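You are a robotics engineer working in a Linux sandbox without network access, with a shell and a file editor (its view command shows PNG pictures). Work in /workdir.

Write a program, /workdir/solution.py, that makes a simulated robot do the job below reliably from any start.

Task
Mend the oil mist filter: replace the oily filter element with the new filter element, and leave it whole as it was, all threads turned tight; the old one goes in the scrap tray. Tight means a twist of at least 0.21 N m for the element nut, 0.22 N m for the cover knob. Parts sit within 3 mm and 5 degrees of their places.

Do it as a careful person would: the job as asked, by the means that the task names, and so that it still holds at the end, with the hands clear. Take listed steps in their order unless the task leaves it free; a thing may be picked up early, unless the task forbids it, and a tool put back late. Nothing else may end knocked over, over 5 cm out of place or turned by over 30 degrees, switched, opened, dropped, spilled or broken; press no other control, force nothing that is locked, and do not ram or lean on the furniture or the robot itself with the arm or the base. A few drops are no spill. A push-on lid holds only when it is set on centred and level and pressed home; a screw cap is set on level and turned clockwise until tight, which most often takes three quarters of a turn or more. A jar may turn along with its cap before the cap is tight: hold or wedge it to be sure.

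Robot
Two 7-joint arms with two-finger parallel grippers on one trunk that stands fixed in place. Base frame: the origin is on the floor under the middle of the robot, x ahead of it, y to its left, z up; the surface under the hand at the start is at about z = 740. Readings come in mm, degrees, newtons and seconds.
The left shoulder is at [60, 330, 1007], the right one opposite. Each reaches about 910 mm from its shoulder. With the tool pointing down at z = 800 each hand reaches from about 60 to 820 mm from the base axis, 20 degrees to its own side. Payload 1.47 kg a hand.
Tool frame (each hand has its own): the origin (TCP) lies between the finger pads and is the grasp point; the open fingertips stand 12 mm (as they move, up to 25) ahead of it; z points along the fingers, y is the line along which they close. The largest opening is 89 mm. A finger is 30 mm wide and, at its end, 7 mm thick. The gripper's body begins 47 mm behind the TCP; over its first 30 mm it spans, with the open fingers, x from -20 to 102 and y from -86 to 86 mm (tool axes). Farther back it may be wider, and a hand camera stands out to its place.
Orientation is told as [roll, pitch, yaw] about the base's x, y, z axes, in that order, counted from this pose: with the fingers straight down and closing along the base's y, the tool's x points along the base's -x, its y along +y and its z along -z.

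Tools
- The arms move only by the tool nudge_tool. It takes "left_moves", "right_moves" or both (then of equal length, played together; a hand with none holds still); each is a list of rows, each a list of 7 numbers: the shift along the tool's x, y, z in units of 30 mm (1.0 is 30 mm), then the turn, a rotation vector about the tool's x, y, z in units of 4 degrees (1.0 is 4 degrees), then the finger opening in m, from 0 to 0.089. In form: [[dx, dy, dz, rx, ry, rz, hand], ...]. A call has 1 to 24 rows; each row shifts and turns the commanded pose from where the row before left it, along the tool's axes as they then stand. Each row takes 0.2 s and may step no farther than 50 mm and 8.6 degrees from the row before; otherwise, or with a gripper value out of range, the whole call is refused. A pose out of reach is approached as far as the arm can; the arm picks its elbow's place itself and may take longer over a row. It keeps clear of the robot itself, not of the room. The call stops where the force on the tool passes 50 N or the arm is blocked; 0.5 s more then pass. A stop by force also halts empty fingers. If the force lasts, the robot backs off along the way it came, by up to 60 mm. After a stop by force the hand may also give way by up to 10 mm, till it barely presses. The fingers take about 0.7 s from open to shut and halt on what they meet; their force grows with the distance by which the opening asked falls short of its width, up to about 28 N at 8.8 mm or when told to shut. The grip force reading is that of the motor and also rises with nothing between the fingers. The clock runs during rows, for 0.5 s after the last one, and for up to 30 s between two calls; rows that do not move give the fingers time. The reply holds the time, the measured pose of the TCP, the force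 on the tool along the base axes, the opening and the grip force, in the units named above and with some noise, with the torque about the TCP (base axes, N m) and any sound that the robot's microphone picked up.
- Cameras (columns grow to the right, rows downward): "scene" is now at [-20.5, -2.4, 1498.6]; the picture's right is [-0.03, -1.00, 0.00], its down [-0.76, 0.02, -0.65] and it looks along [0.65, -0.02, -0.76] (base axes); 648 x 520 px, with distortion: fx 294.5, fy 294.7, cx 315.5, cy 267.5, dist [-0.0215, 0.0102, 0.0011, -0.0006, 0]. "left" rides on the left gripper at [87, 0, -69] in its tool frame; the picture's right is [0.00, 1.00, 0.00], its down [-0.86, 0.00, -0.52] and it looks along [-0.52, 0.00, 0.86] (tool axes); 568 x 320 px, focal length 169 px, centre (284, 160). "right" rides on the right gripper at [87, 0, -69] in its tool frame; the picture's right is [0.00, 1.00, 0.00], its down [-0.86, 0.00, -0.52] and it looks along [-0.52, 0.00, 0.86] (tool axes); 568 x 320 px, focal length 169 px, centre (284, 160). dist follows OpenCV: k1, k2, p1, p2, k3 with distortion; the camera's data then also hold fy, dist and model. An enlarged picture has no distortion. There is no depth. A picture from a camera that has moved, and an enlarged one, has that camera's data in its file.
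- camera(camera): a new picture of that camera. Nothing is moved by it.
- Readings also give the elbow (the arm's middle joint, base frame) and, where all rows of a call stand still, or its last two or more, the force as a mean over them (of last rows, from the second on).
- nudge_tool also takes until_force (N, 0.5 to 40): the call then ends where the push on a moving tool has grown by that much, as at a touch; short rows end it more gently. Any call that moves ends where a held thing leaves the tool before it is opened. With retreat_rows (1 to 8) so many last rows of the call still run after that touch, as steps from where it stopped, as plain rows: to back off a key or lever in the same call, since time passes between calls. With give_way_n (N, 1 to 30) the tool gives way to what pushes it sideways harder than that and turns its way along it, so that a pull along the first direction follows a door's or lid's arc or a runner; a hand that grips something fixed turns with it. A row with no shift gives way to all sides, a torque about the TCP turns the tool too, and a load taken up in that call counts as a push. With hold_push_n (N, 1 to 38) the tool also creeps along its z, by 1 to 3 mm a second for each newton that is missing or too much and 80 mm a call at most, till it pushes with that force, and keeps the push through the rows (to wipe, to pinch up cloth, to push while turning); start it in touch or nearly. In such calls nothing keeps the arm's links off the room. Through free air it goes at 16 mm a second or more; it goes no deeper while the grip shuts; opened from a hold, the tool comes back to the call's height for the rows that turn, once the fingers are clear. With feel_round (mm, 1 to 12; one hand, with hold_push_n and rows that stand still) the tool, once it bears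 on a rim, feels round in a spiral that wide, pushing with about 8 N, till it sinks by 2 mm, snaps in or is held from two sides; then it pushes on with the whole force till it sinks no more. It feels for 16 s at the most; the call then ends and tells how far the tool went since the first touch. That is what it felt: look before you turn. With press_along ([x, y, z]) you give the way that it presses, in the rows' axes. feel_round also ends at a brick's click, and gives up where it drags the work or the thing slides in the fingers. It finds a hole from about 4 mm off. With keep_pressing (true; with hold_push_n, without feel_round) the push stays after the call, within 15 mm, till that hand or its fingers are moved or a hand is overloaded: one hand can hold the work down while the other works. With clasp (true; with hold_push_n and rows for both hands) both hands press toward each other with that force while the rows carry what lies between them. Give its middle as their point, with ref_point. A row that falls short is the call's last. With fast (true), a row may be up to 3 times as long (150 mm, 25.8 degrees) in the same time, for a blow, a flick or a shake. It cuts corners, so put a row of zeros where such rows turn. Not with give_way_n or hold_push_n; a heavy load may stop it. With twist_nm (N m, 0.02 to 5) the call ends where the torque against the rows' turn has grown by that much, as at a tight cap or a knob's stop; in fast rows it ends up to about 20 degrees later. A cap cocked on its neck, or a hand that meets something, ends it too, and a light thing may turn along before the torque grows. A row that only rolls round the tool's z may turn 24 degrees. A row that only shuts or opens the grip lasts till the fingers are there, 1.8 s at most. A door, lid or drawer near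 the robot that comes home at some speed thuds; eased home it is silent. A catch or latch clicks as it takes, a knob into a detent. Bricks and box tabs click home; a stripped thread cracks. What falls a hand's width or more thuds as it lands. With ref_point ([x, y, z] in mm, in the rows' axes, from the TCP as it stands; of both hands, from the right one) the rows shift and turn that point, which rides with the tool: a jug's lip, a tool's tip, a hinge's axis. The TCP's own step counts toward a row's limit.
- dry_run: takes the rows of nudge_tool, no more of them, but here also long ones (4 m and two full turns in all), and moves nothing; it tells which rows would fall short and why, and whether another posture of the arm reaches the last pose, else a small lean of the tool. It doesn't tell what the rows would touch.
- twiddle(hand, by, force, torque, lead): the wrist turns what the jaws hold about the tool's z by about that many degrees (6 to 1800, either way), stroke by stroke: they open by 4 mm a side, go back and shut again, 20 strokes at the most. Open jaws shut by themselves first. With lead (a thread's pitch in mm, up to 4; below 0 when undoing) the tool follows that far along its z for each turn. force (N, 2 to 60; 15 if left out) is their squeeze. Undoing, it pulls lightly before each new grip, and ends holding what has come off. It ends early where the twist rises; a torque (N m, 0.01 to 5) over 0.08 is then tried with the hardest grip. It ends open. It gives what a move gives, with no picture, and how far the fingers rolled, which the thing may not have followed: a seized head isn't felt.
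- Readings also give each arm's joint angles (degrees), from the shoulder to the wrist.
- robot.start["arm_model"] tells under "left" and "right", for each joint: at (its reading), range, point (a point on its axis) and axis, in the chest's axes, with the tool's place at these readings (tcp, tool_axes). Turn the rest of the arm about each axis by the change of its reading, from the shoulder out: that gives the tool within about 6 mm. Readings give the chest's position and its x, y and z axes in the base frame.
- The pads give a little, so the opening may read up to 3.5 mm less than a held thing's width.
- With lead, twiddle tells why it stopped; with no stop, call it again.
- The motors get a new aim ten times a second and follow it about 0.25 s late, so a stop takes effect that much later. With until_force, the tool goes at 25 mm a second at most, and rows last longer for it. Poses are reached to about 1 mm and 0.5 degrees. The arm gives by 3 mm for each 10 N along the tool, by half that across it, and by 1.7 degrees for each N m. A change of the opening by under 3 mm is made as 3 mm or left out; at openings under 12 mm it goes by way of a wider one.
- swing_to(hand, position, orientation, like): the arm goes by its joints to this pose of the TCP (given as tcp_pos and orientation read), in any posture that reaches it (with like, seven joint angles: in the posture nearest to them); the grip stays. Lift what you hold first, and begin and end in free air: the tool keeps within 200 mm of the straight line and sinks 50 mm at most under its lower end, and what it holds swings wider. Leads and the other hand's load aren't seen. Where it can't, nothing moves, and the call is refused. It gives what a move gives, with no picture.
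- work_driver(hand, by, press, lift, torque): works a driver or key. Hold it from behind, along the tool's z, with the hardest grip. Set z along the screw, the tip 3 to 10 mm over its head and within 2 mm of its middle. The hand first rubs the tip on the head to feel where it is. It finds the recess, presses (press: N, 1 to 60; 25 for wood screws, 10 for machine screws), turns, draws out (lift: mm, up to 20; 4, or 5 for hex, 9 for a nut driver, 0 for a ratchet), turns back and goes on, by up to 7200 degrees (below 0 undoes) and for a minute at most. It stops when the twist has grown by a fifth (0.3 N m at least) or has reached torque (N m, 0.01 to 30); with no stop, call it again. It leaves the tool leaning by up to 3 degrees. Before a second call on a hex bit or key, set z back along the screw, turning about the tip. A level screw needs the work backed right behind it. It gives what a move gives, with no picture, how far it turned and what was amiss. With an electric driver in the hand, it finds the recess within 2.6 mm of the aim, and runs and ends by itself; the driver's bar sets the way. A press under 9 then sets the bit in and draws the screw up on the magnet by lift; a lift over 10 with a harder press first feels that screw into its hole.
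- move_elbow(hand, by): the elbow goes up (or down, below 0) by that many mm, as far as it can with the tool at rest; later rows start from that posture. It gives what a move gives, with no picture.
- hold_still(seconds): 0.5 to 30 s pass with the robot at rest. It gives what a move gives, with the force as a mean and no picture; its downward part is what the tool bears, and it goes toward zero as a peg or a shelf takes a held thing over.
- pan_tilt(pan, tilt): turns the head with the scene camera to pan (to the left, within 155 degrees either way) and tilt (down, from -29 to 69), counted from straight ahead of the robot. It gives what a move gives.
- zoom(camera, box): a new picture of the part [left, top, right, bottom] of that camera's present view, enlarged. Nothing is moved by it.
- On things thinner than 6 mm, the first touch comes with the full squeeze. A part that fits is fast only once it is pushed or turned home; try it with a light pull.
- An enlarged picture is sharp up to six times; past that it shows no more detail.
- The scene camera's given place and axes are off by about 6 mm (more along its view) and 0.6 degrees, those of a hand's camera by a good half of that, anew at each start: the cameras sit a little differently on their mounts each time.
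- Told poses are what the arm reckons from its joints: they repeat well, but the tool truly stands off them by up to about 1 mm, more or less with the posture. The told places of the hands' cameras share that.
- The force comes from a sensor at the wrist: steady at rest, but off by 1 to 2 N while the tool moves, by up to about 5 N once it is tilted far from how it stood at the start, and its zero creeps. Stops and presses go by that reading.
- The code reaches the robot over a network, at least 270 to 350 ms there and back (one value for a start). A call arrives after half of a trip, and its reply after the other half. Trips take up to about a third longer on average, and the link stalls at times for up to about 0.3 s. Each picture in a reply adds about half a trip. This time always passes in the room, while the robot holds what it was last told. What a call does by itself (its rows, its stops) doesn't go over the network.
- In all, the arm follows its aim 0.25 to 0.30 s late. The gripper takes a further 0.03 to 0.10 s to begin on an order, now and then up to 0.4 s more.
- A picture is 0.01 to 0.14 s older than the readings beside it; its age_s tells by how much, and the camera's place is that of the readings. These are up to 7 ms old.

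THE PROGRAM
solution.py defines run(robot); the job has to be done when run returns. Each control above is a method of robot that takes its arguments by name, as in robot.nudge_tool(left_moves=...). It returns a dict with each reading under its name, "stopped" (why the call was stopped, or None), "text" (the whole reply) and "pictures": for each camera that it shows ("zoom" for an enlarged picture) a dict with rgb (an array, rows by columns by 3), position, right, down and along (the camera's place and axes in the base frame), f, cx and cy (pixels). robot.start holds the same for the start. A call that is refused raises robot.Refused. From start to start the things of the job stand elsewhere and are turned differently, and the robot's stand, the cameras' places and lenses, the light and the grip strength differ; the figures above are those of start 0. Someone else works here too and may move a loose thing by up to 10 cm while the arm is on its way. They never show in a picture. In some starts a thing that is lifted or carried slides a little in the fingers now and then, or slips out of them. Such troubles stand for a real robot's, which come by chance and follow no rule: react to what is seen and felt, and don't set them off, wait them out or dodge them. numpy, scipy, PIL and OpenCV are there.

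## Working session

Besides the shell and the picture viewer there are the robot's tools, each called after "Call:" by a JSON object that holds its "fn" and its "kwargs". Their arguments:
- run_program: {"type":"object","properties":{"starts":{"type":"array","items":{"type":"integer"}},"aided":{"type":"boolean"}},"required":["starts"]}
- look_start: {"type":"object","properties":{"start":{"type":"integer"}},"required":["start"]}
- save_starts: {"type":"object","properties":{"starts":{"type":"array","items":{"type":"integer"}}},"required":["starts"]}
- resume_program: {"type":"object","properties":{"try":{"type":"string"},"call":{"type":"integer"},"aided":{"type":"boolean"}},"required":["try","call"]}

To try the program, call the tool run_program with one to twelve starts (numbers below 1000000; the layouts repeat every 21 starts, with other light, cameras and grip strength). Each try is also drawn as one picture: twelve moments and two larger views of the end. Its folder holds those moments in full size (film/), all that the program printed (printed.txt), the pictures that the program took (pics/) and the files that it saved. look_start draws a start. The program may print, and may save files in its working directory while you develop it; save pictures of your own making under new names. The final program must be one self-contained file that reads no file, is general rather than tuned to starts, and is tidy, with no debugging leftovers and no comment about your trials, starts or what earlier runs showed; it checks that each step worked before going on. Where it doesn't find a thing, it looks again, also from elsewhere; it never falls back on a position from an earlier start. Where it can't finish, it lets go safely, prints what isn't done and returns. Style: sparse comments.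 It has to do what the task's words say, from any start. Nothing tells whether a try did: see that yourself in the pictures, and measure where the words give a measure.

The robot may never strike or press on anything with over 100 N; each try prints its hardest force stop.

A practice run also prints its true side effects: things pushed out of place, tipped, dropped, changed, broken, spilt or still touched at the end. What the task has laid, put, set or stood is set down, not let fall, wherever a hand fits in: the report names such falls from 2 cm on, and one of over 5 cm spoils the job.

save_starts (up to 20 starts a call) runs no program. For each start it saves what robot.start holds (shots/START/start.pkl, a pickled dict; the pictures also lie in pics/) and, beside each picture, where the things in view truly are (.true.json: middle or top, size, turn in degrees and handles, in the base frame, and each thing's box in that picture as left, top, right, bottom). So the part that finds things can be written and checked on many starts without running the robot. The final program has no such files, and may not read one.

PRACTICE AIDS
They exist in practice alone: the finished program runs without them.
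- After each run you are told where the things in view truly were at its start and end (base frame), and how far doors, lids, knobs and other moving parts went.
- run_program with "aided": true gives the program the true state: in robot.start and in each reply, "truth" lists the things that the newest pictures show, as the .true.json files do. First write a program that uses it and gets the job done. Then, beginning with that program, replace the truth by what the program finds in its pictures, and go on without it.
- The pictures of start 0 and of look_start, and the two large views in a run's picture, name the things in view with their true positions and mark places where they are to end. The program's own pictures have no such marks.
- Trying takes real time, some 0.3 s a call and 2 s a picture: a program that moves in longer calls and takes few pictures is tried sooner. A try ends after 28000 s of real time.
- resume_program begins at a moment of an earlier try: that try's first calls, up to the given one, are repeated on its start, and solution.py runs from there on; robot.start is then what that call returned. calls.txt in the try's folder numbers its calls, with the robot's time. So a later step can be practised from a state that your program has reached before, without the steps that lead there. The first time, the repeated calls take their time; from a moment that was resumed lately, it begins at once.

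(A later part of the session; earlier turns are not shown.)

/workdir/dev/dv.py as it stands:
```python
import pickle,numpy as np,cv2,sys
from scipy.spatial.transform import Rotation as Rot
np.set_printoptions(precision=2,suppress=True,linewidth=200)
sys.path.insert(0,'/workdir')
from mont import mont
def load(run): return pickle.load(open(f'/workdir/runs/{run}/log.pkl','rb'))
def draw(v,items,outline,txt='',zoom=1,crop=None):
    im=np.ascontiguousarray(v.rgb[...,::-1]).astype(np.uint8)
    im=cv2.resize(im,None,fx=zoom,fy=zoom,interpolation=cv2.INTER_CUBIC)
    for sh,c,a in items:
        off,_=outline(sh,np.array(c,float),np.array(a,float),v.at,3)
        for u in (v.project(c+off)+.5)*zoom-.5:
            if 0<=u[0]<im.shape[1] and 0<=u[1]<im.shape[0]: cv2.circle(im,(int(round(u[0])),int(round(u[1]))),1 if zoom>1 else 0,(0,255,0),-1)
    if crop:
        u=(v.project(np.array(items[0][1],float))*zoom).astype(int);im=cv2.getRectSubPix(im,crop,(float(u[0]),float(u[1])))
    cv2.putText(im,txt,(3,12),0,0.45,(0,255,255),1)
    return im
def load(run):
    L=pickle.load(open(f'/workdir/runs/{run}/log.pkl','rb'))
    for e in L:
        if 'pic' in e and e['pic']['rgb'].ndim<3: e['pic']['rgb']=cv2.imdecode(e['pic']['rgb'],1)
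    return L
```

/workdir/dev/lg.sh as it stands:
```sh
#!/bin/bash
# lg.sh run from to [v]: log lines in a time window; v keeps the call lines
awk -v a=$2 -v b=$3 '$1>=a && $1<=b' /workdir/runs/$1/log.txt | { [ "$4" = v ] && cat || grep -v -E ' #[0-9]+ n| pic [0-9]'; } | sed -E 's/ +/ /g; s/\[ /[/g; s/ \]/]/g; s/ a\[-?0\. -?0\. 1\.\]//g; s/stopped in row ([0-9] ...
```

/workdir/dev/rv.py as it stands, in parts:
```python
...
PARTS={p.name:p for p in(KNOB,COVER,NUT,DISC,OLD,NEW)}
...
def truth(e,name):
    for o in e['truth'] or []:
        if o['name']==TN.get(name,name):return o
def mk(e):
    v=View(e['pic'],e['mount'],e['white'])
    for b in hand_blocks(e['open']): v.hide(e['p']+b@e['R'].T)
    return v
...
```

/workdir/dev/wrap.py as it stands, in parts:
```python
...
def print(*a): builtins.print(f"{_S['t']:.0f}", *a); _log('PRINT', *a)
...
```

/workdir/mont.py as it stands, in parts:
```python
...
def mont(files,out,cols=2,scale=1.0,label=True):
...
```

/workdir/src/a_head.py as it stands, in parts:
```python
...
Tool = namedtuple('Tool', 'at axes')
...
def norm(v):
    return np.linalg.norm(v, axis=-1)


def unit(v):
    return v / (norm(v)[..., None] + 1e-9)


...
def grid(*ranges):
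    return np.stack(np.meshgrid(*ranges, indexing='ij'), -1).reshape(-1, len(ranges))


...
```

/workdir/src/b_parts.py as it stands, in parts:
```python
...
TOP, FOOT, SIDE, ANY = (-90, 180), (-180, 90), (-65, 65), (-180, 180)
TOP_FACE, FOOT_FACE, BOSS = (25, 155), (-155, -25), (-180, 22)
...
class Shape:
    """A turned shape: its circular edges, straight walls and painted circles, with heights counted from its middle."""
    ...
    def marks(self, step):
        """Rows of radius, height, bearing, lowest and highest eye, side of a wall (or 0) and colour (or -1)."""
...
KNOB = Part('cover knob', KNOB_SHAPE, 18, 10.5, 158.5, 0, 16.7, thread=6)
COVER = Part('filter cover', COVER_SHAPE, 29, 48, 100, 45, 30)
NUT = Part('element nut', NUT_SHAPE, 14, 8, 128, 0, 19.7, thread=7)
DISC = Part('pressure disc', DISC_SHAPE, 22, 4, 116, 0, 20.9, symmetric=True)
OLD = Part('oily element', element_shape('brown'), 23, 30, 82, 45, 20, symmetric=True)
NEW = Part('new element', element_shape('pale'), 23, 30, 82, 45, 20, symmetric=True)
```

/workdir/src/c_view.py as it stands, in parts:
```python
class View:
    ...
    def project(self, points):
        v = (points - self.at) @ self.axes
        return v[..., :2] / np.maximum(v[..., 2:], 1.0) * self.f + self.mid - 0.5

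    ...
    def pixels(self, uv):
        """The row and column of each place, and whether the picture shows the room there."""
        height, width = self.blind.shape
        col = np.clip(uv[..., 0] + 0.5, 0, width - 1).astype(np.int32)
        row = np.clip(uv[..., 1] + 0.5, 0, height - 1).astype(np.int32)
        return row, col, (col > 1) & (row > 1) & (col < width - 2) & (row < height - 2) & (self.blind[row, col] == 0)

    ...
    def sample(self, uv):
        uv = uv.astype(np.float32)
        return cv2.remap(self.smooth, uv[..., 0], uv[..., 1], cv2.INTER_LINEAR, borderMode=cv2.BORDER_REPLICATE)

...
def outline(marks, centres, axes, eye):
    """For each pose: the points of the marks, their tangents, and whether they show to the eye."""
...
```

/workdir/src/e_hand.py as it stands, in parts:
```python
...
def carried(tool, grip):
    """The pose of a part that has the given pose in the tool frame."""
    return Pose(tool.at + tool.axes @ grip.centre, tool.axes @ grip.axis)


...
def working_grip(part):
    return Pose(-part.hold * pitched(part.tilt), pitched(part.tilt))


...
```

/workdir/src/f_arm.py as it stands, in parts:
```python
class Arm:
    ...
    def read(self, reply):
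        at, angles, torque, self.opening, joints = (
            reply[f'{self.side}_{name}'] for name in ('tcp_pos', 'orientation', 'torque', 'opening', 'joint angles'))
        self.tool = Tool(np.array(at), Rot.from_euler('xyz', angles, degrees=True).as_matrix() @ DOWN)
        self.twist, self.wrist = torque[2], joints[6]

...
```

View /workdir/pics/a.png

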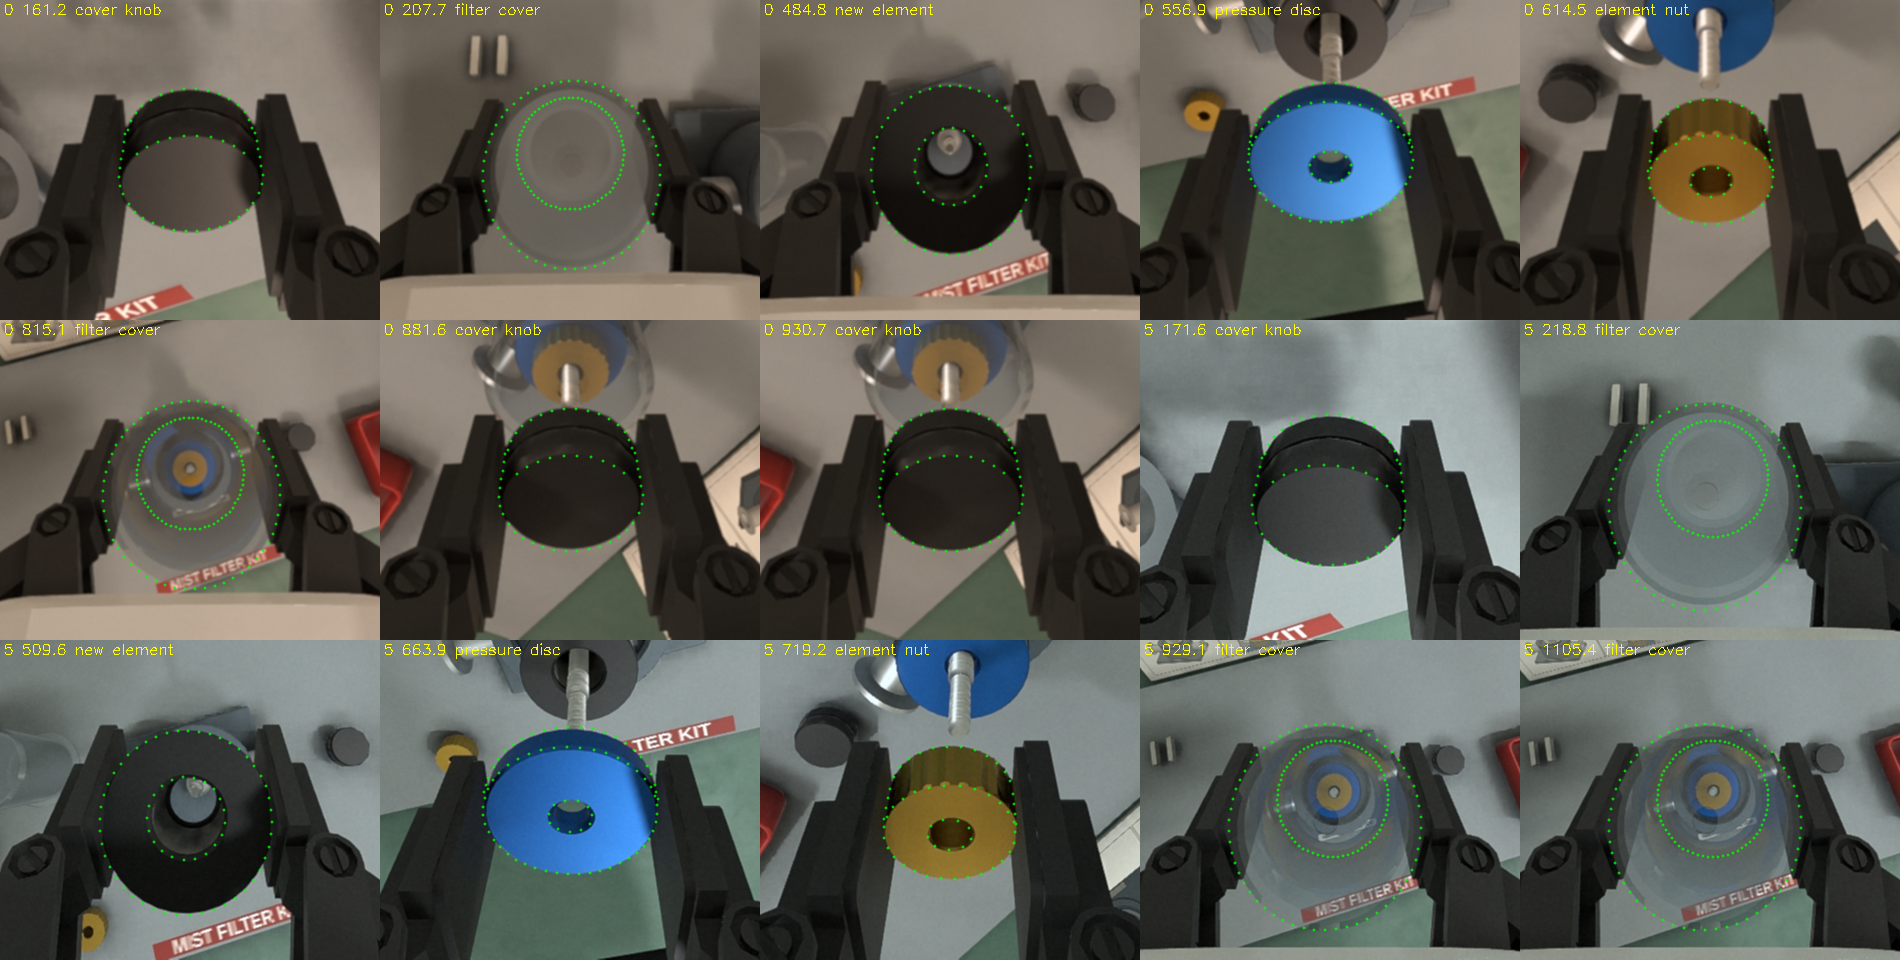

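```bash
cd /workdir && cat > dev/held.py <<'E'
exec(open('dev/rv.py').read())
def held_set(runs):
    D={}
    for r in runs:
        for e in load(r):
            if e['tag'].endswith('measure_grip'):
                P=PARTS[e['held']];D.setdefault(P,[]).append((r,e))
    return D
E
cat > /tmp/v.py <<'E'
exec(open('dev/held.py').read())
D=held_set(['010_start0','010_start2','010_start5'])
ims=[]
for P in (COVER,NEW,OLD,KNOB,NUT,DISC):
    L=[(r,e) for r,e in D[P] if abs(np.array(e['grip'][0])-working_grip(P).centre).max()<.01]
    # mean edge map in the common (tool) frame
    acc=0
    for r,e in L:
        v=mk(e);g=working_grip(P);c=carried(Tool(e['p'],e['R']),g)
        top=c.centre+P.half*c.axis;u=e['R'][:,1];w=np.cross(c.axis,u)
        s=P.girth*1.25;a=np.linspace(-s,s,560)
        pts=top-a[None,:,None]*-u-a[:,None,None]*w+(0 if P.tilt else P.girth*.4)*w
        im=v.sample(v.project(pts));gr=norm(np.concatenate([cv2.Sobel(np.log(im+20),-1,1,0),cv2.Sobel(np.log(im+20),-1,0,1)],-1))
        acc=acc+gr/(gr+.06)
    im=cv2.cvtColor((255*acc/len(L)).astype(np.uint8),cv2.COLOR_GRAY2BGR)
    m=P.shape.marks(4.);p,t,sh=outline(m,c.centre[None],c.axis[None],v.at);q=p[0][sh[0]&(m[6]<0)]
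    q=v.at+(q-v.at)*(((top-v.at)@c.axis)/((q-v.at)@c.axis))[:,None]-top-(0 if P.tilt else P.girth*.4)*w
    for x,y in zip(q@u,-q@w): cv2.circle(im,(int(round((x+s)/2/s*559)),int(round((y+s)/2/s*559))),1,(0,0,255),-1)
    cv2.putText(im,f'{P.name} n{len(L)}',(3,14),0,.5,(0,255,255));ims.append(im)
mont(ims,'pics/a.png',3)
E
python3 /tmp/v.py
```

```text
(no output)
```

View /workdir/pics/a.png

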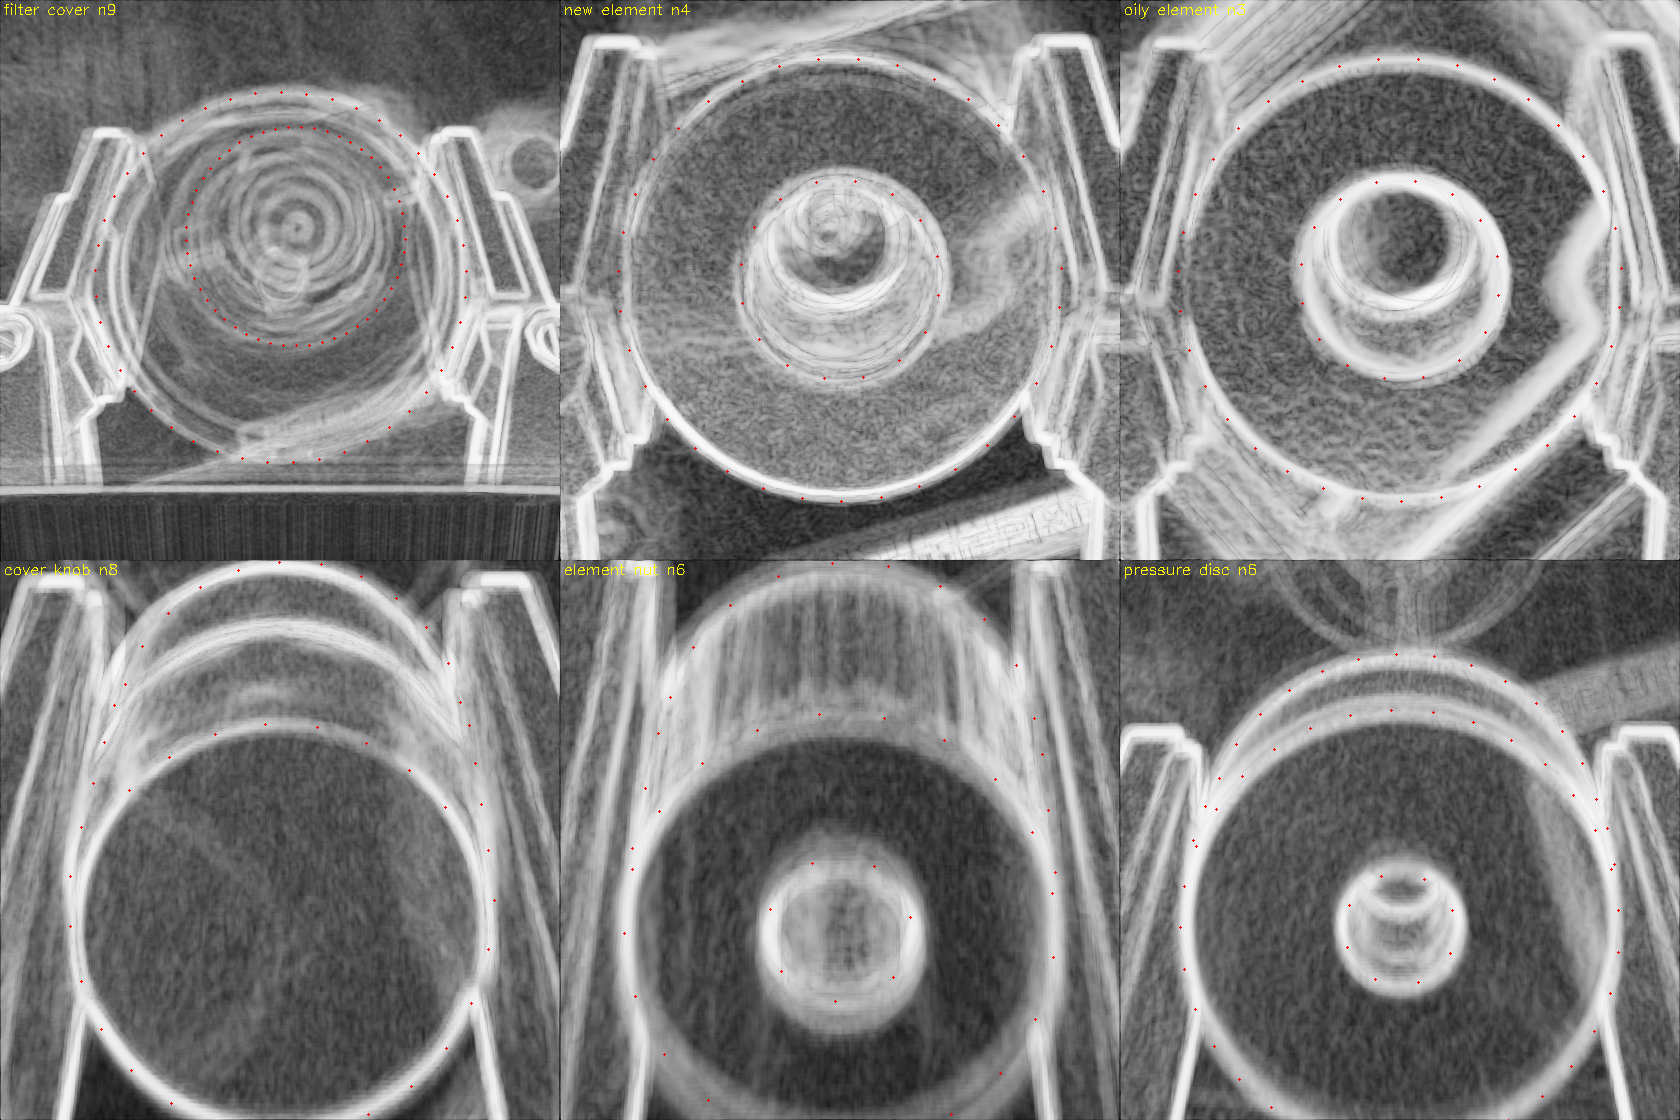

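```bash
cd /workdir && cat > /tmp/v.py <<'E'
exec(open('dev/held.py').read())
D=held_set(['010_start0','010_start2','010_start5'])
T={COVER:[(29,45.5,ANY),(26,45.5,ANY),(5,47,ANY),(34,-48,FOOT),(27,-48,ANY)],NEW:[(22.8,30,TOP),(10.3,30,TOP_FACE),(10.3,-30,(91,107))],OLD:[(22.8,30,TOP),(10.3,30,TOP_FACE),(10.3,-30,(91,107))],
 KNOB:KNOB.shape.rings[:4]+[(17.4,1,SIDE)],NUT:NUT.shape.rings[:3],DISC:DISC.shape.rings[:3]+[(5.5,-4,(100,140))]}
for P,rings in T.items():
    L=[(r,e) for r,e in D[P] if abs(np.array(e['grip'][0])-working_grip(P).centre).max()<.01 and (not P.thread or 'put_on_rod' in e['tag']) and truth(e,P.name)['tilt']<2]
    V=[(mk(e),carried(Tool(e['p'],e['R']),working_grip(P))) for r,e in L]
    print(P.name,len(V),[(np.array(truth(e,P.name)['centre'])-p.centre).round(1).tolist() for (r,e),(v,p) in zip(L,V)])
    for ring in rings:
        best=grid(np.arange(-1.6,1.61,.1),[0] if P.tilt else np.arange(-2.5,2.6,.25));tot=np.zeros(len(best));n=0
        for v,p in V:
            m=Shape([ring]).marks(1.);pt,tn,ok=[a[0] for a in outline(m,p.centre[None],p.axis[None],v.at)];ok&=v.pixels(v.project(pt))[2]
            if ok.sum()<4:continue
            pt,tn=pt[ok],tn[ok];rad=pt-p.centre;rad=unit(rad-np.outer(rad@p.axis,p.axis));nr=unit((v.project(pt+.2*tn)-v.project(pt))[:,::-1]*[1,-1])
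            uv=v.project(pt[None]+best[:,0,None,None]*rad+best[:,1,None,None]*p.axis)
            g=norm(v.sample(uv+nr*.7)-v.sample(uv-nr*.7));tot+=(g/(g+10)).sum(1);n+=len(pt)
        print('   ',ring,best[tot.argmax()],(tot.max()/max(n,1)).round(2),(tot[len(best)//2]/max(n,1)).round(2),(tot.min()/max(n,1)).round(2),n)
E
python3 /tmp/v.py
for s in 0 2 5; do awk '/> nip_up/{on=1;print prev; printf "%s %s: ", $4,$5} on&&/ tq /{for(i=1;i<NF;i++)if($i=="tq")printf "%s ",$(i+1)} /< nip_up/{on=0;print "=>",$5} / tq /{prev=$0}' runs/010_start$s/log.txt | sed -E 's/ +/ /g' | cut -c1-220; done; dev/lg.sh 010_start2 798 823
```

```text
filter cover 9 [[0.3, -0.5, 0.9], [-0.1, 0.4, 0.3], [0.2, -0.4, 0.6], [0.0, 0.4, 0.6], [1.1, 0.4, 0.1], [-0.6, 0.5, 0.5], [-0.7, -0.3, 0.2], [0.2, 0.4, -0.9], [0.8, -0.3, 0.4]]
    (29, 45.5, (-180, 180)) [-0.4  0. ] 0.46 0.44 0.22 674
    (26, 45.5, (-180, 180)) [0.2 0. ] 0.37 0.37 0.27 850
    (5, 47, (-180, 180)) [-1.4  0. ] 0.41 0.27 0.22 279
    (34, -48, (-180, 90)) [-1.6  0. ] 0.0 0.0 0.0 0
    (27, -48, (-180, 180)) [-1.  0.] 0.4 0.32 0.19 1521
new element 3 [[-0.3, 0.3, 0.1], [-0.2, -0.1, -0.3], [0.6, -0.1, 0.6]]
    (22.8, 30, (-90, 180)) [-0.6  0. ] 0.55 0.54 0.15 254
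    (10.3, 30, (25, 155)) [-1.1  0. ] 0.42 0.37 0.09 192
    (10.3, -30, (91, 107)) [-0.3  0. ] 0.83 0.8 0.27 140
oily element 3 [[-0.0, 0.6, 0.7], [0.1, 0.1, -0.2], [0.0, -0.2, -0.3]]
    (22.8, 30, (-90, 180)) [-0.2  0. ] 0.65 0.62 0.12 254
    (10.3, 30, (25, 155)) [-0.6  0. ] 0.59 0.49 0.1 192
    (10.3, -30, (91, 107)) [-0.3  0. ] 0.86 0.84 0.42 140
cover knob 5 [[-0.6, 0.1, 0.0], [0.5, -0.2, 0.2], [0.5, -0.1, -0.1], [-0.5, -0.4, 0.9], [0.4, 0.3, 0.6]]
    (16.5, 10.5, (-60, 65)) [0.6  0.75] 0.35 0.34 0.06 150
    (16.5, 10.5, (120, 180)) [-0.2  -0.25] 0.86 0.73 0.07 199
    (17.6, 8.5, (85, 120)) [-1.6 -2.5] 0.0 0.0 0.0 0
    (17.1, -6, (-180, 90)) [0.3  0.25] 0.85 0.84 0.13 230
    (17.4, 1, (-65, 65)) [-0.1   1.25] 0.54 0.42 0.08 146
element nut 2 [[0.6, -0.3, -0.0], [-0.5, -0.1, 0.5]]
    (13.5, 8, (-90, 180)) [ 0.1  -0.25] 0.68 0.64 0.06 112
    (4.5, 8, (25, 155)) [ 0.2  -0.25] 0.76 0.68 0.09 56
    (13.5, -4, (-180, 90)) [ 0.   -0.25] 0.84 0.83 0.11 72
pressure disc 6 [[0.0, -0.1, 0.2], [-0.5, 0.5, 0.0], [-0.5, 0.5, 0.4], [0.7, -0.6, -0.7], [0.5, -0.1, -0.5], [-0.4, 0.3, -0.1]]
    (21.6, 4, (-90, 180)) [-0.4  -0.25] 0.65 0.59 0.14 598
    (5.5, 4, (25, 155)) [ 0.3  -0.25] 0.73 0.68 0.21 204
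    (21.6, -4, (-180, 90)) [0.2  0.75] 0.68 0.65 0.19 336
    (5.5, -4, (100, 140)) [-1.6   2.25] 0.65 0.46 0.19 96
 745.1 #383 n24 [589.3, 179.7, 898.0] [-0.1, 0.0, -146.0] f [-1.8 -1.2 -0.5] tq -0.05 op 28.1 q7 50.9 stopped in row 9 (left hand): the torque grew by the amount asked; the commanded pose is now the measured one
element nut: 0.02 0.01 0.0 0.1 0.13 0.11 0.18 0.2 0.23 0.24 0.23 0.23 0.18 0.13 0.15 0.19 0.28 0.28 0.21 0.2 0.16 0.13 0.17 0.11 0.18 0.3 0.29 => 0.29
1059.2 #544 n24 [589.5, 180.1, 925.8] [-0.1, 0.1, -150.0] f [ 0.7 -0.7 -0.9] tq -0.13 op 35.1 q7 49.3 stopped in row 9 (left hand): the torque grew by the amount asked; the commanded pose is now the measured one
cover knob: 0.02 0.02 0.01 0.05 0.12 0.08 0.21 0.3 0.32 0.31 0.44 => 0.42
1038.1 #539 n24 [639.1, 130.4, 897.1] [-0.2, 0.1, 168.8] f [-1.7 1.3 0.3] tq -0.12 op 27.5 q7 30.3 stopped in row 10 (left hand): the torque grew by the amount asked; the commanded pose is now the measured one
element nut: 0.0 -0.01 -0.06 0.16 0.1 0.24 0.2 0.21 0.14 0.08 0.08 0.16 0.24 0.25 0.28 0.23 0.19 0.1 0.15 0.14 0.17 0.21 0.22 0.2 0.16 0.19 0.13 => 0.29
1430.9 #741 n24 [639.0, 130.7, 925.7] [0.1, 0.0, -171.7] f [-0.3 -0.7 0.2] tq -0.16 op 35.1 q7 41.3 stopped in row 9 (left hand): the torque grew by the amount asked; the commanded pose is now the measured one
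cover knob: 0.01 0.0 -0.06 0.05 0.08 0.21 0.21 0.19 0.22 0.35 => 0.35
 853.5 #436 n24 [589.6, 180.9, 897.9] [-0.1, 0.1, 29.1] f [ 1. -0.1 -0.1] tq -0.14 op 28.1 q7 -121.7 stopped in row 23 (left hand): the torque grew by the amount asked; the commanded pose is now the measured one
element nut: -0.01 -0.01 0.01 0.07 0.1 0.08 0.12 0.14 0.14 0.16 0.24 0.19 0.21 0.19 0.13 0.07 0.11 0.13 0.23 0.25 0.17 0.19 0.09 0.07 0.11 0.16 0.26 => 0.27
1686.8 #922 n24 [587.9, 181.2, 925.7] [-0.1, -0.3, -163.5] f [-0.4 0.3 0.2] tq -0.1 op 35.6 q7 41.8 stopped in row 9 (left hand): the torque grew by the amount asked; the commanded pose is now the measured one
cover knob: -0.02 -0.01 0.04 0.15 0.04 0.15 0.03 0.27 0.1 0.24 -0.02 0.06 0.05 0.49 => 0.50
 798.5 score 0.62 P[640.5 129.6 749.4]
 798.5 < locate_filter -> . [640.5 129.57 749.4] TRUE [640.0, 130.0, 828.0]
 798.5 score 0.51 P[640.5 129.6 831.4]
 798.5 < confirm -> P[640.5 129.6 831.4] TRUE [640.0, 130.0, 832.0] yaw80.0 tilt0 @798.5
 798.5 < find -> P[640.5 129.6 831.4] TRUE [640.0, 130.0, 832.0] yaw80.0 tilt0 @798.5
 798.5 > achieve . pressure disc
 798.5 > find pressure disc
 798.5 > confirm pressure disc P[562.5 359.8 754.]
 798.5 = choose_grasp pressure disc P[562.5 359.8 754.] True -> G(T[562.5 359.8 774.9] b3 t0 [-0. -0. 20.9] p0 gap60) TRUE [562.0, 360.0, 754.0] yaw-67.0 tilt0 @798.5
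 806.8 = feel 799.31 -> False at [563.1 359.7 798.8] f[-0.6 0.2 0.]
 806.8 score 0.02 P[576.7 369.9 754.]
 806.8 > search pressure disc
 810.3 = resting_poses . pressure disc [..] 3 -> (P[618. 386. 754.] P[614. 370. 772.] a[0.17 0.98 0.] P[594. 382. 772.] a[1. 0. 0.]) TRUE [618.0, 388.0, 754.0] yaw-68.0 t
 815.2 > examine pressure disc [618. 386. 754.]
 815.2 = any_pose (.) pressure disc [618. 386. 754.] 25 -> P[616.8 383.8 757.] a[-0.01 0. 1.] TRUE [618.0, 388.0, 754.0] yaw-68.0 tilt0 @815.2
 815.2 score 0.61 P[616.8 383.8 757.] a[-0.01 0. 1.]
 821.9 = any_pose (. . .) pressure disc [618. 386. 754.] 25 -> P[617.6 387.6 752.3] a[-0.04 -0.07 1.] TRUE [618.0, 388.0, 754.0] yaw-68.0 tilt0 @821.9
 821.9 score 0.59 P[617.6 387.6 752.3] a[-0.04 -0.07 1.]
 821.9 < examine -> P[617.6 387.6 754.] TRUE [618.0, 388.0, 754.0] yaw-68.0 tilt0 @821.9
 821.9 < search -> P[617.6 387.6 754.] TRUE [618.0, 388.0, 754.0] yaw-68.0 tilt0 @821.9
 821.9 < find -> P[617.6 387.6 754.] TRUE [618.0, 388.0, 754.0] yaw-68.0 tilt0 @821.9
 821.9 = choose_grasp pressure disc P[617.6 387.6 754.] True -> G(T[617.6 387.6 774.9] b6 t0 [-0. -0. 20.9] p0 gap60) TRUE [618.0, 388.0, 754.0] yaw-68.0 tilt0 @821.9
 821.9 > pick pressure disc G(T[617.6 387.6 774.9] b6 t0 [-0. -0. 20.9] p0 gap60)
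 821.9 > reach_round G(T[617.6 387.6 774.9] b6 t0 [-0. -0. 20.9] p0 gap60)
```

```bash
cd /workdir && for s in 0 1 2 3 4; do echo "== $s"; awk '/ T /{if($3=="element"||$4=="knob")printf "[%s yaw %s z%s] ",$4,$(NF-1),$(NF-2)} /loosen|tight|rest/{for(i=1;i<NF;i++){if($i=="tq")a=$(i+3); if($i=="q7")b=$(i+1)}; sub(/\]/,"",a); printf "%s ",a} /twiddle|grew/{print ""; print substr($0,index($0,"tq"))}' runs/008_start$s/log.txt; echo; done | cut -c1-900; dev/lg.sh 010_start5 1684 1712 v
```

```text
== 0
-0.06 -0.05 -0.04 -0.05 -0.04 -0.02 0.05 0.04 0.03 0.03 0.04 0.03 0.05 0.05 0.04 0.04 0.04 0.06 0.06 0.07 0.08 0.08 0.09 0.1 0.15 0.21 0.24 0.14 0.12 0.16 0.32 0.23 0.19 0.38 0.4 0.34 0.37 0.41 -0.17 -0.13 -0.18 -0.27 -0.32 -0.27 0.22 0.14 0.15 0.26 0.32 0.34 0.26 0.22 0.2 0.13 0.11 0.18 0.24 0.3 0.21 0.19 0.2 0.13 0.24 0.3 0.34 0.25 0.27 0.21 0.14 0.12 0.18 0.26 0.26 0.26 0.22 0.18 0.14 0.23 0.3 0.27 0.28 0.24 0.18 0.13 0.13 0.16 0.27 0.3 0.24 
== 1
-0.06 -0.06 -0.05 -0.06 -0.05 -0.04 0.04 0.04 0.04 0.04 0.04 0.03 0.03 0.03 0.03 0.04 0.04 0.04 0.05 0.06 0.06 0.07 0.08 0.1 0.15 0.13 0.22 0.2 0.2 0.31 0.29 0.23 0.27 0.4 0.28 0.42 0.33 0.51 0.59 0.4 0.43 0.24 0.05 0.2 0.3 0.26 0.41 0.15 0.61 0.28 0.42 -0.24 -0.14 -0.13 -0.24 -0.28 -0.33 0.18 0.15 0.16 0.26 0.3 0.3 0.26 0.22 0.15 0.15 0.13 0.19 0.27 0.27 0.26 0.2 0.16 0.17 0.25 0.32 0.31 0.15 0.21 0.19 0.16 0.13 0.2 0.29 0.29 0.23 0.2 0.14 0.15 0.26 0.31 0.33 0.27 0.23 0.17 0.12 0.12 0.19 0.25 0.3 0.24 
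== 2
-0.06 -0.05 -0.04 -0.04 -0.01 0.01 
tq [-0.02, -0.13, -0.07] op 35.7 27.5 q7 -95.1 stopped in row 9 (left hand): the torque grew by the amount asked; the commanded pose is now the measured one
-0.03 
tq [-0.08, -0.1, -0.07] op 35.7 28.2 q7 -103.2 stopped in row 6 (left hand): the torque grew by the amount asked; the commanded pose is now the measured one
-0.01 0.17 0.14 0.1 0.11 0.13 0.05 
tq [-0.03, -0.04, 0.0] op 23.2 22.0 q7 -70.6 stopped in row 8 (left hand): the torque grew by the amount asked; the commanded pose is now the measured one
0.01 0.01 
== 3
-0.06 -0.05 -0.04 -0.05 -0.03 -0.03 
tq [0.13, 0.1, -0.36] op 36.0 27.7 q7 -119.3 stopped in row 18 (left hand): the torque grew by the amount asked; the commanded pose is now the measured one
-0.01 -0.15 -0.25 -0.3 -0.35 -0.25 -0.24 
tq [-0.01, 0.06, -0.09] op 27.5 27.5 q7 62.1 stopped in row 3 (left hand): the torque grew by the amount asked; the commanded pose is now the measured one
-0.13 
== 4
-0.05 -0.05 -0.03 -0.04 -0.04 -0.01 
tq [0.02, -0.05, 0.01] op 53.2 0.1 q7 -66.3 fingers rolled: 202.0 strokes: 3 stopped: the twist at the wrist rose to the torque asked for
-0.27 -0.18 -0.14 -0.1 -0.2 -0.28 
tq [0.05, 0.0, -0.01] op 41.7 0.1 q7 79.1 fingers rolled: 43.0 strokes: 2 stopped: the twist at the wrist rose to the torque asked for

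1684.2 #921 n1 [587.3, 181.5, 926.1] [0.0, -0.4, -72.3] f [-0.8 0. 0.4] tq -0.02 op 35.6 q7 129.1
1686.8 #922 n24 [587.9, 181.2, 925.7] [-0.1, -0.3, -163.5] f [-0.4 0.3 0.2] tq -0.1 op 35.6 q7 41.8 STOP9 torque grew by the amount asked; the commanded pose is now the m
1686.8 > nip_up cover knob
1688.1 #923 n1 [587.9, 181.3, 925.7] [-0.1, -0.3, -163.4] f [-0.5 0.1 0.1] tq -0.02 op 45.5 q7 41.8
1689.2 #924 n1 [587.9, 181.5, 925.4] [-0.1, -0.4, -148.2] f [-0.5 0. 0.2] tq -0.01 op 45.5 q7 56.0
1690.8 #925 n1 [587.8, 181.3, 925.7] [0.0, -0.3, -148.5] f [-0.7 0.1 0.3] tq 0.04 op 35.1 q7 55.8
1692.3 #926 n3 [587.8, 181.3, 925.7] [0.0, -0.3, -151.0] f [-0.7 -0.2 0.2] tq 0.15 op 35.1 q7 53.3
1693.9 #927 n3 [587.8, 181.3, 925.7] [0.0, -0.3, -154.0] f [-0.7 -0. 0.5] tq 0.04 op 35.1 q7 50.5
1695.4 #928 n3 [587.8, 181.2, 925.7] [-0.1, -0.3, -156.9] f [-0.6 0.1 0.7] tq 0.15 op 35.1 q7 47.8
1697.0 #929 n3 [587.8, 181.2, 925.6] [0.0, -0.3, -160.1] f [-0.5 -0. 0.9] tq 0.03 op 35.1 q7 44.7
1698.5 #930 n3 [587.8, 181.2, 925.6] [0.0, -0.3, -162.8] f [-0.7 -0.5 0.8] tq 0.27 op 35.1 q7 42.1
1700.0 #931 n3 [587.8, 181.2, 925.5] [0.0, -0.3, -165.7] f [-0.8 -0.7 0.6] tq 0.1 op 35.1 q7 39.3
1701.5 #932 n3 [587.8, 181.2, 925.5] [-0.1, -0.3, -168.8] f [-0.6 -0.6 0.6] tq 0.24 op 35.6 q7 36.4
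1703.0 #933 n3 [587.8, 181.2, 925.4] [-0.1, -0.3, -171.8] f [-0.6 -0.4 0.4] tq -0.02 op 35.6 q7 33.5
1704.6 #934 n3 [587.8, 181.1, 925.3] [-0.2, -0.3, -174.5] f [-0.5 -0.4 0.2] tq 0.06 op 35.6 q7 31.0
1706.9 #935 n3 [587.7, 181.1, 925.2] [-0.3, -0.3, -177.9] f [0.3 -0.9 0.] tq 0.05 op 35.6 q7 27.9
1708.5 #936 n3 [587.5, 181.3, 925.6] [-0.1, -0.2, 179.6] f [0.3 -1.6 -2.] tq 0.49 op 35.6 q7 25.3
1708.5 < nip_up -> 0.50 TRUE [588.0, 181.0, 914.0] yaw-136.0 tilt0 @1585.1
1710.7 #937 n1 [587.8, 181.2, 926.1] [0.0, -0.2, 178.9] f [-0.5 -0.2 -0.4] tq -0.01 op 51.5 q7 24.6
```

```bash
cd /workdir && for s in 0 1 3 4; do echo "== $s"; grep -h " T " runs/008_start$s/log.txt | awk '{printf "%s z%s yaw %s | ",$3,$(NF-2),$(NF-1)}'; echo; done; grep -B1 -A1 twiddle runs/008_start4/log.txt | cut -c1-200; dev/lg.sh 010_start5 825 860 v | cut -c1-140
```

```text
== 0
knob z908.0] yaw -90.0 | knob z909.0] yaw 90.0 | knob z908.0] yaw -125.0 | knob z960.0] yaw -37.0 | knob z760.0] yaw -37.0 | cover z798.0] yaw -61.0 | knob z760.0] yaw -37.0 | nut z878.0] yaw -90.0 | nut z878.0] yaw -83.0 | nut z878.0] yaw -88.0 | 
== 1
knob z908.0] yaw -90.0 | knob z909.0] yaw 90.0 | knob z908.0] yaw -133.0 | knob z960.0] yaw -48.0 | knob z760.0] yaw -48.0 | cover z798.0] yaw -60.0 | knob z760.0] yaw -48.0 | nut z878.0] yaw -90.0 | nut z878.0] yaw -39.0 | nut z878.0] yaw -88.0 | 
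== 3
knob z908.0] yaw -90.0 | knob z909.0] yaw 90.0 | knob z908.0] yaw -113.0 | knob z959.0] yaw -21.0 | knob z760.0] yaw -22.0 | cover z798.0] yaw -60.0 | knob z760.0] yaw -22.0 | nut z878.0] yaw -90.0 | nut z878.0] yaw -85.0 | nut z878.0] yaw -86.0 | 
== 4
knob z908.0] yaw -90.0 | knob z909.0] yaw 90.0 | knob z908.0] yaw -119.0 | knob z960.0] yaw -29.0 | knob z760.0] yaw -29.0 | cover z798.0] yaw -65.0 | knob z760.0] yaw -29.0 | nut z878.0] yaw -90.0 | nut z878.0] yaw -44.0 | nut z878.0] yaw -82.0 | 
   T cover knob [690.0, 130.0, 909.0] 90.0 0
twiddle t 44.2 p [690.3 131.1 924.7] o [0.0, -0.1, 91.8] f [-0.05 -0.14  0.16] tq [0.02, -0.05, 0.01] op 53.2 0.1 q7 -66.3 fingers rolled: 202.0 strokes: 3 stopped: the twist at the wrist rose to the 
   T cover knob [690.0, 130.0, 908.0] -119.0 0
--
   T element nut [690.0, 130.0, 878.0] -44.0 0
twiddle t 208.6 p [689.1 128.  897.9] o [-0.2, 0.0, -114.2] f [-0.02 -0.25 -0.15] tq [0.05, 0.0, -0.01] op 41.7 0.1 q7 79.1 fingers rolled: 43.0 strokes: 2 stopped: the twist at the wrist rose to the 
   T element nut [690.0, 130.0, 878.0] -82.0 0
 829.3 #428 n24 [588.8, 180.8, 897.7] [0.0, -0.1, -2.5] f [2. -2.7 -0.4] tq 0.01 op 27.6 q7 -149.9
 830.6 #429 n1 [588.8, 181.6, 898.8] [0.0, -0.1, -2.0] f [0.4 -0.5 -1.] tq -0.01 op 37.7 q7 -149.6
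 834.3 #430 n13 [589.3, 181.1, 899.1] [0.0, -0.2, -62.4] f [-0.4 0.2 -0.3] tq -0.01 op 37.7 q7 134.7
 835.6 #431 n1 [589.1, 181.2, 899.1] [-0.1, -0.2, -62.5] f [-1. 0.2 -0.] tq -0.02 op 27.6 q7 134.6
 841.5 #432 n24 [589.1, 181.0, 897.9] [0.0, -0.1, -2.8] f [1.8 -2.9 0.] tq 0.01 op 27.6 q7 -150.2
 843.2 #433 n1 [589.1, 181.0, 897.9] [0.0, -0.2, -3.1] f [-0.2 -0. -0.3] tq -0.02 op 37.7 q7 -150.5
 846.7 #434 n13 [589.2, 181.5, 899.0] [0.1, -0.2, -61.5] f [-0.4 0.4 -0.4] tq -0.01 op 37.7 q7 135.6
 848.0 #435 n1 [588.9, 181.4, 899.0] [0.1, -0.2, -61.8] f [-0.9 0.3 -0.1] tq -0.01 op 28.1 q7 135.4
 853.5 #436 n24 [589.6, 180.9, 897.9] [-0.1, 0.1, 29.1] f [1. -0.1 -0.1] tq -0.14 op 28.1 q7 -121.7 STOP23 torque grew by the amount asked; 
 853.5 > nip_up element nut
 854.8 #437 n1 [588.4, 180.8, 897.9] [-0.1, 0.1, 29.2] f [0.1 0.1 -0.3] tq -0.01 op 37.7 q7 -121.6
 856.5 #438 n4 [588.5, 180.4, 898.4] [0.1, 0.2, 119.7] f [-0.6 -0.1 -0.4] tq -0.01 op 37.7 q7 -36.7
 858.0 #439 n1 [589.3, 180.7, 898.2] [0.0, 0.2, 119.5] f [1.4 0.2 -0.3] tq 0.01 op 28.1 q7 -36.9
 859.5 #440 n3 [589.1, 180.9, 898.2] [0.0, 0.2, 116.5] f [2.5 0.7 -0.3] tq 0.07 op 28.1 q7 -39.8
```

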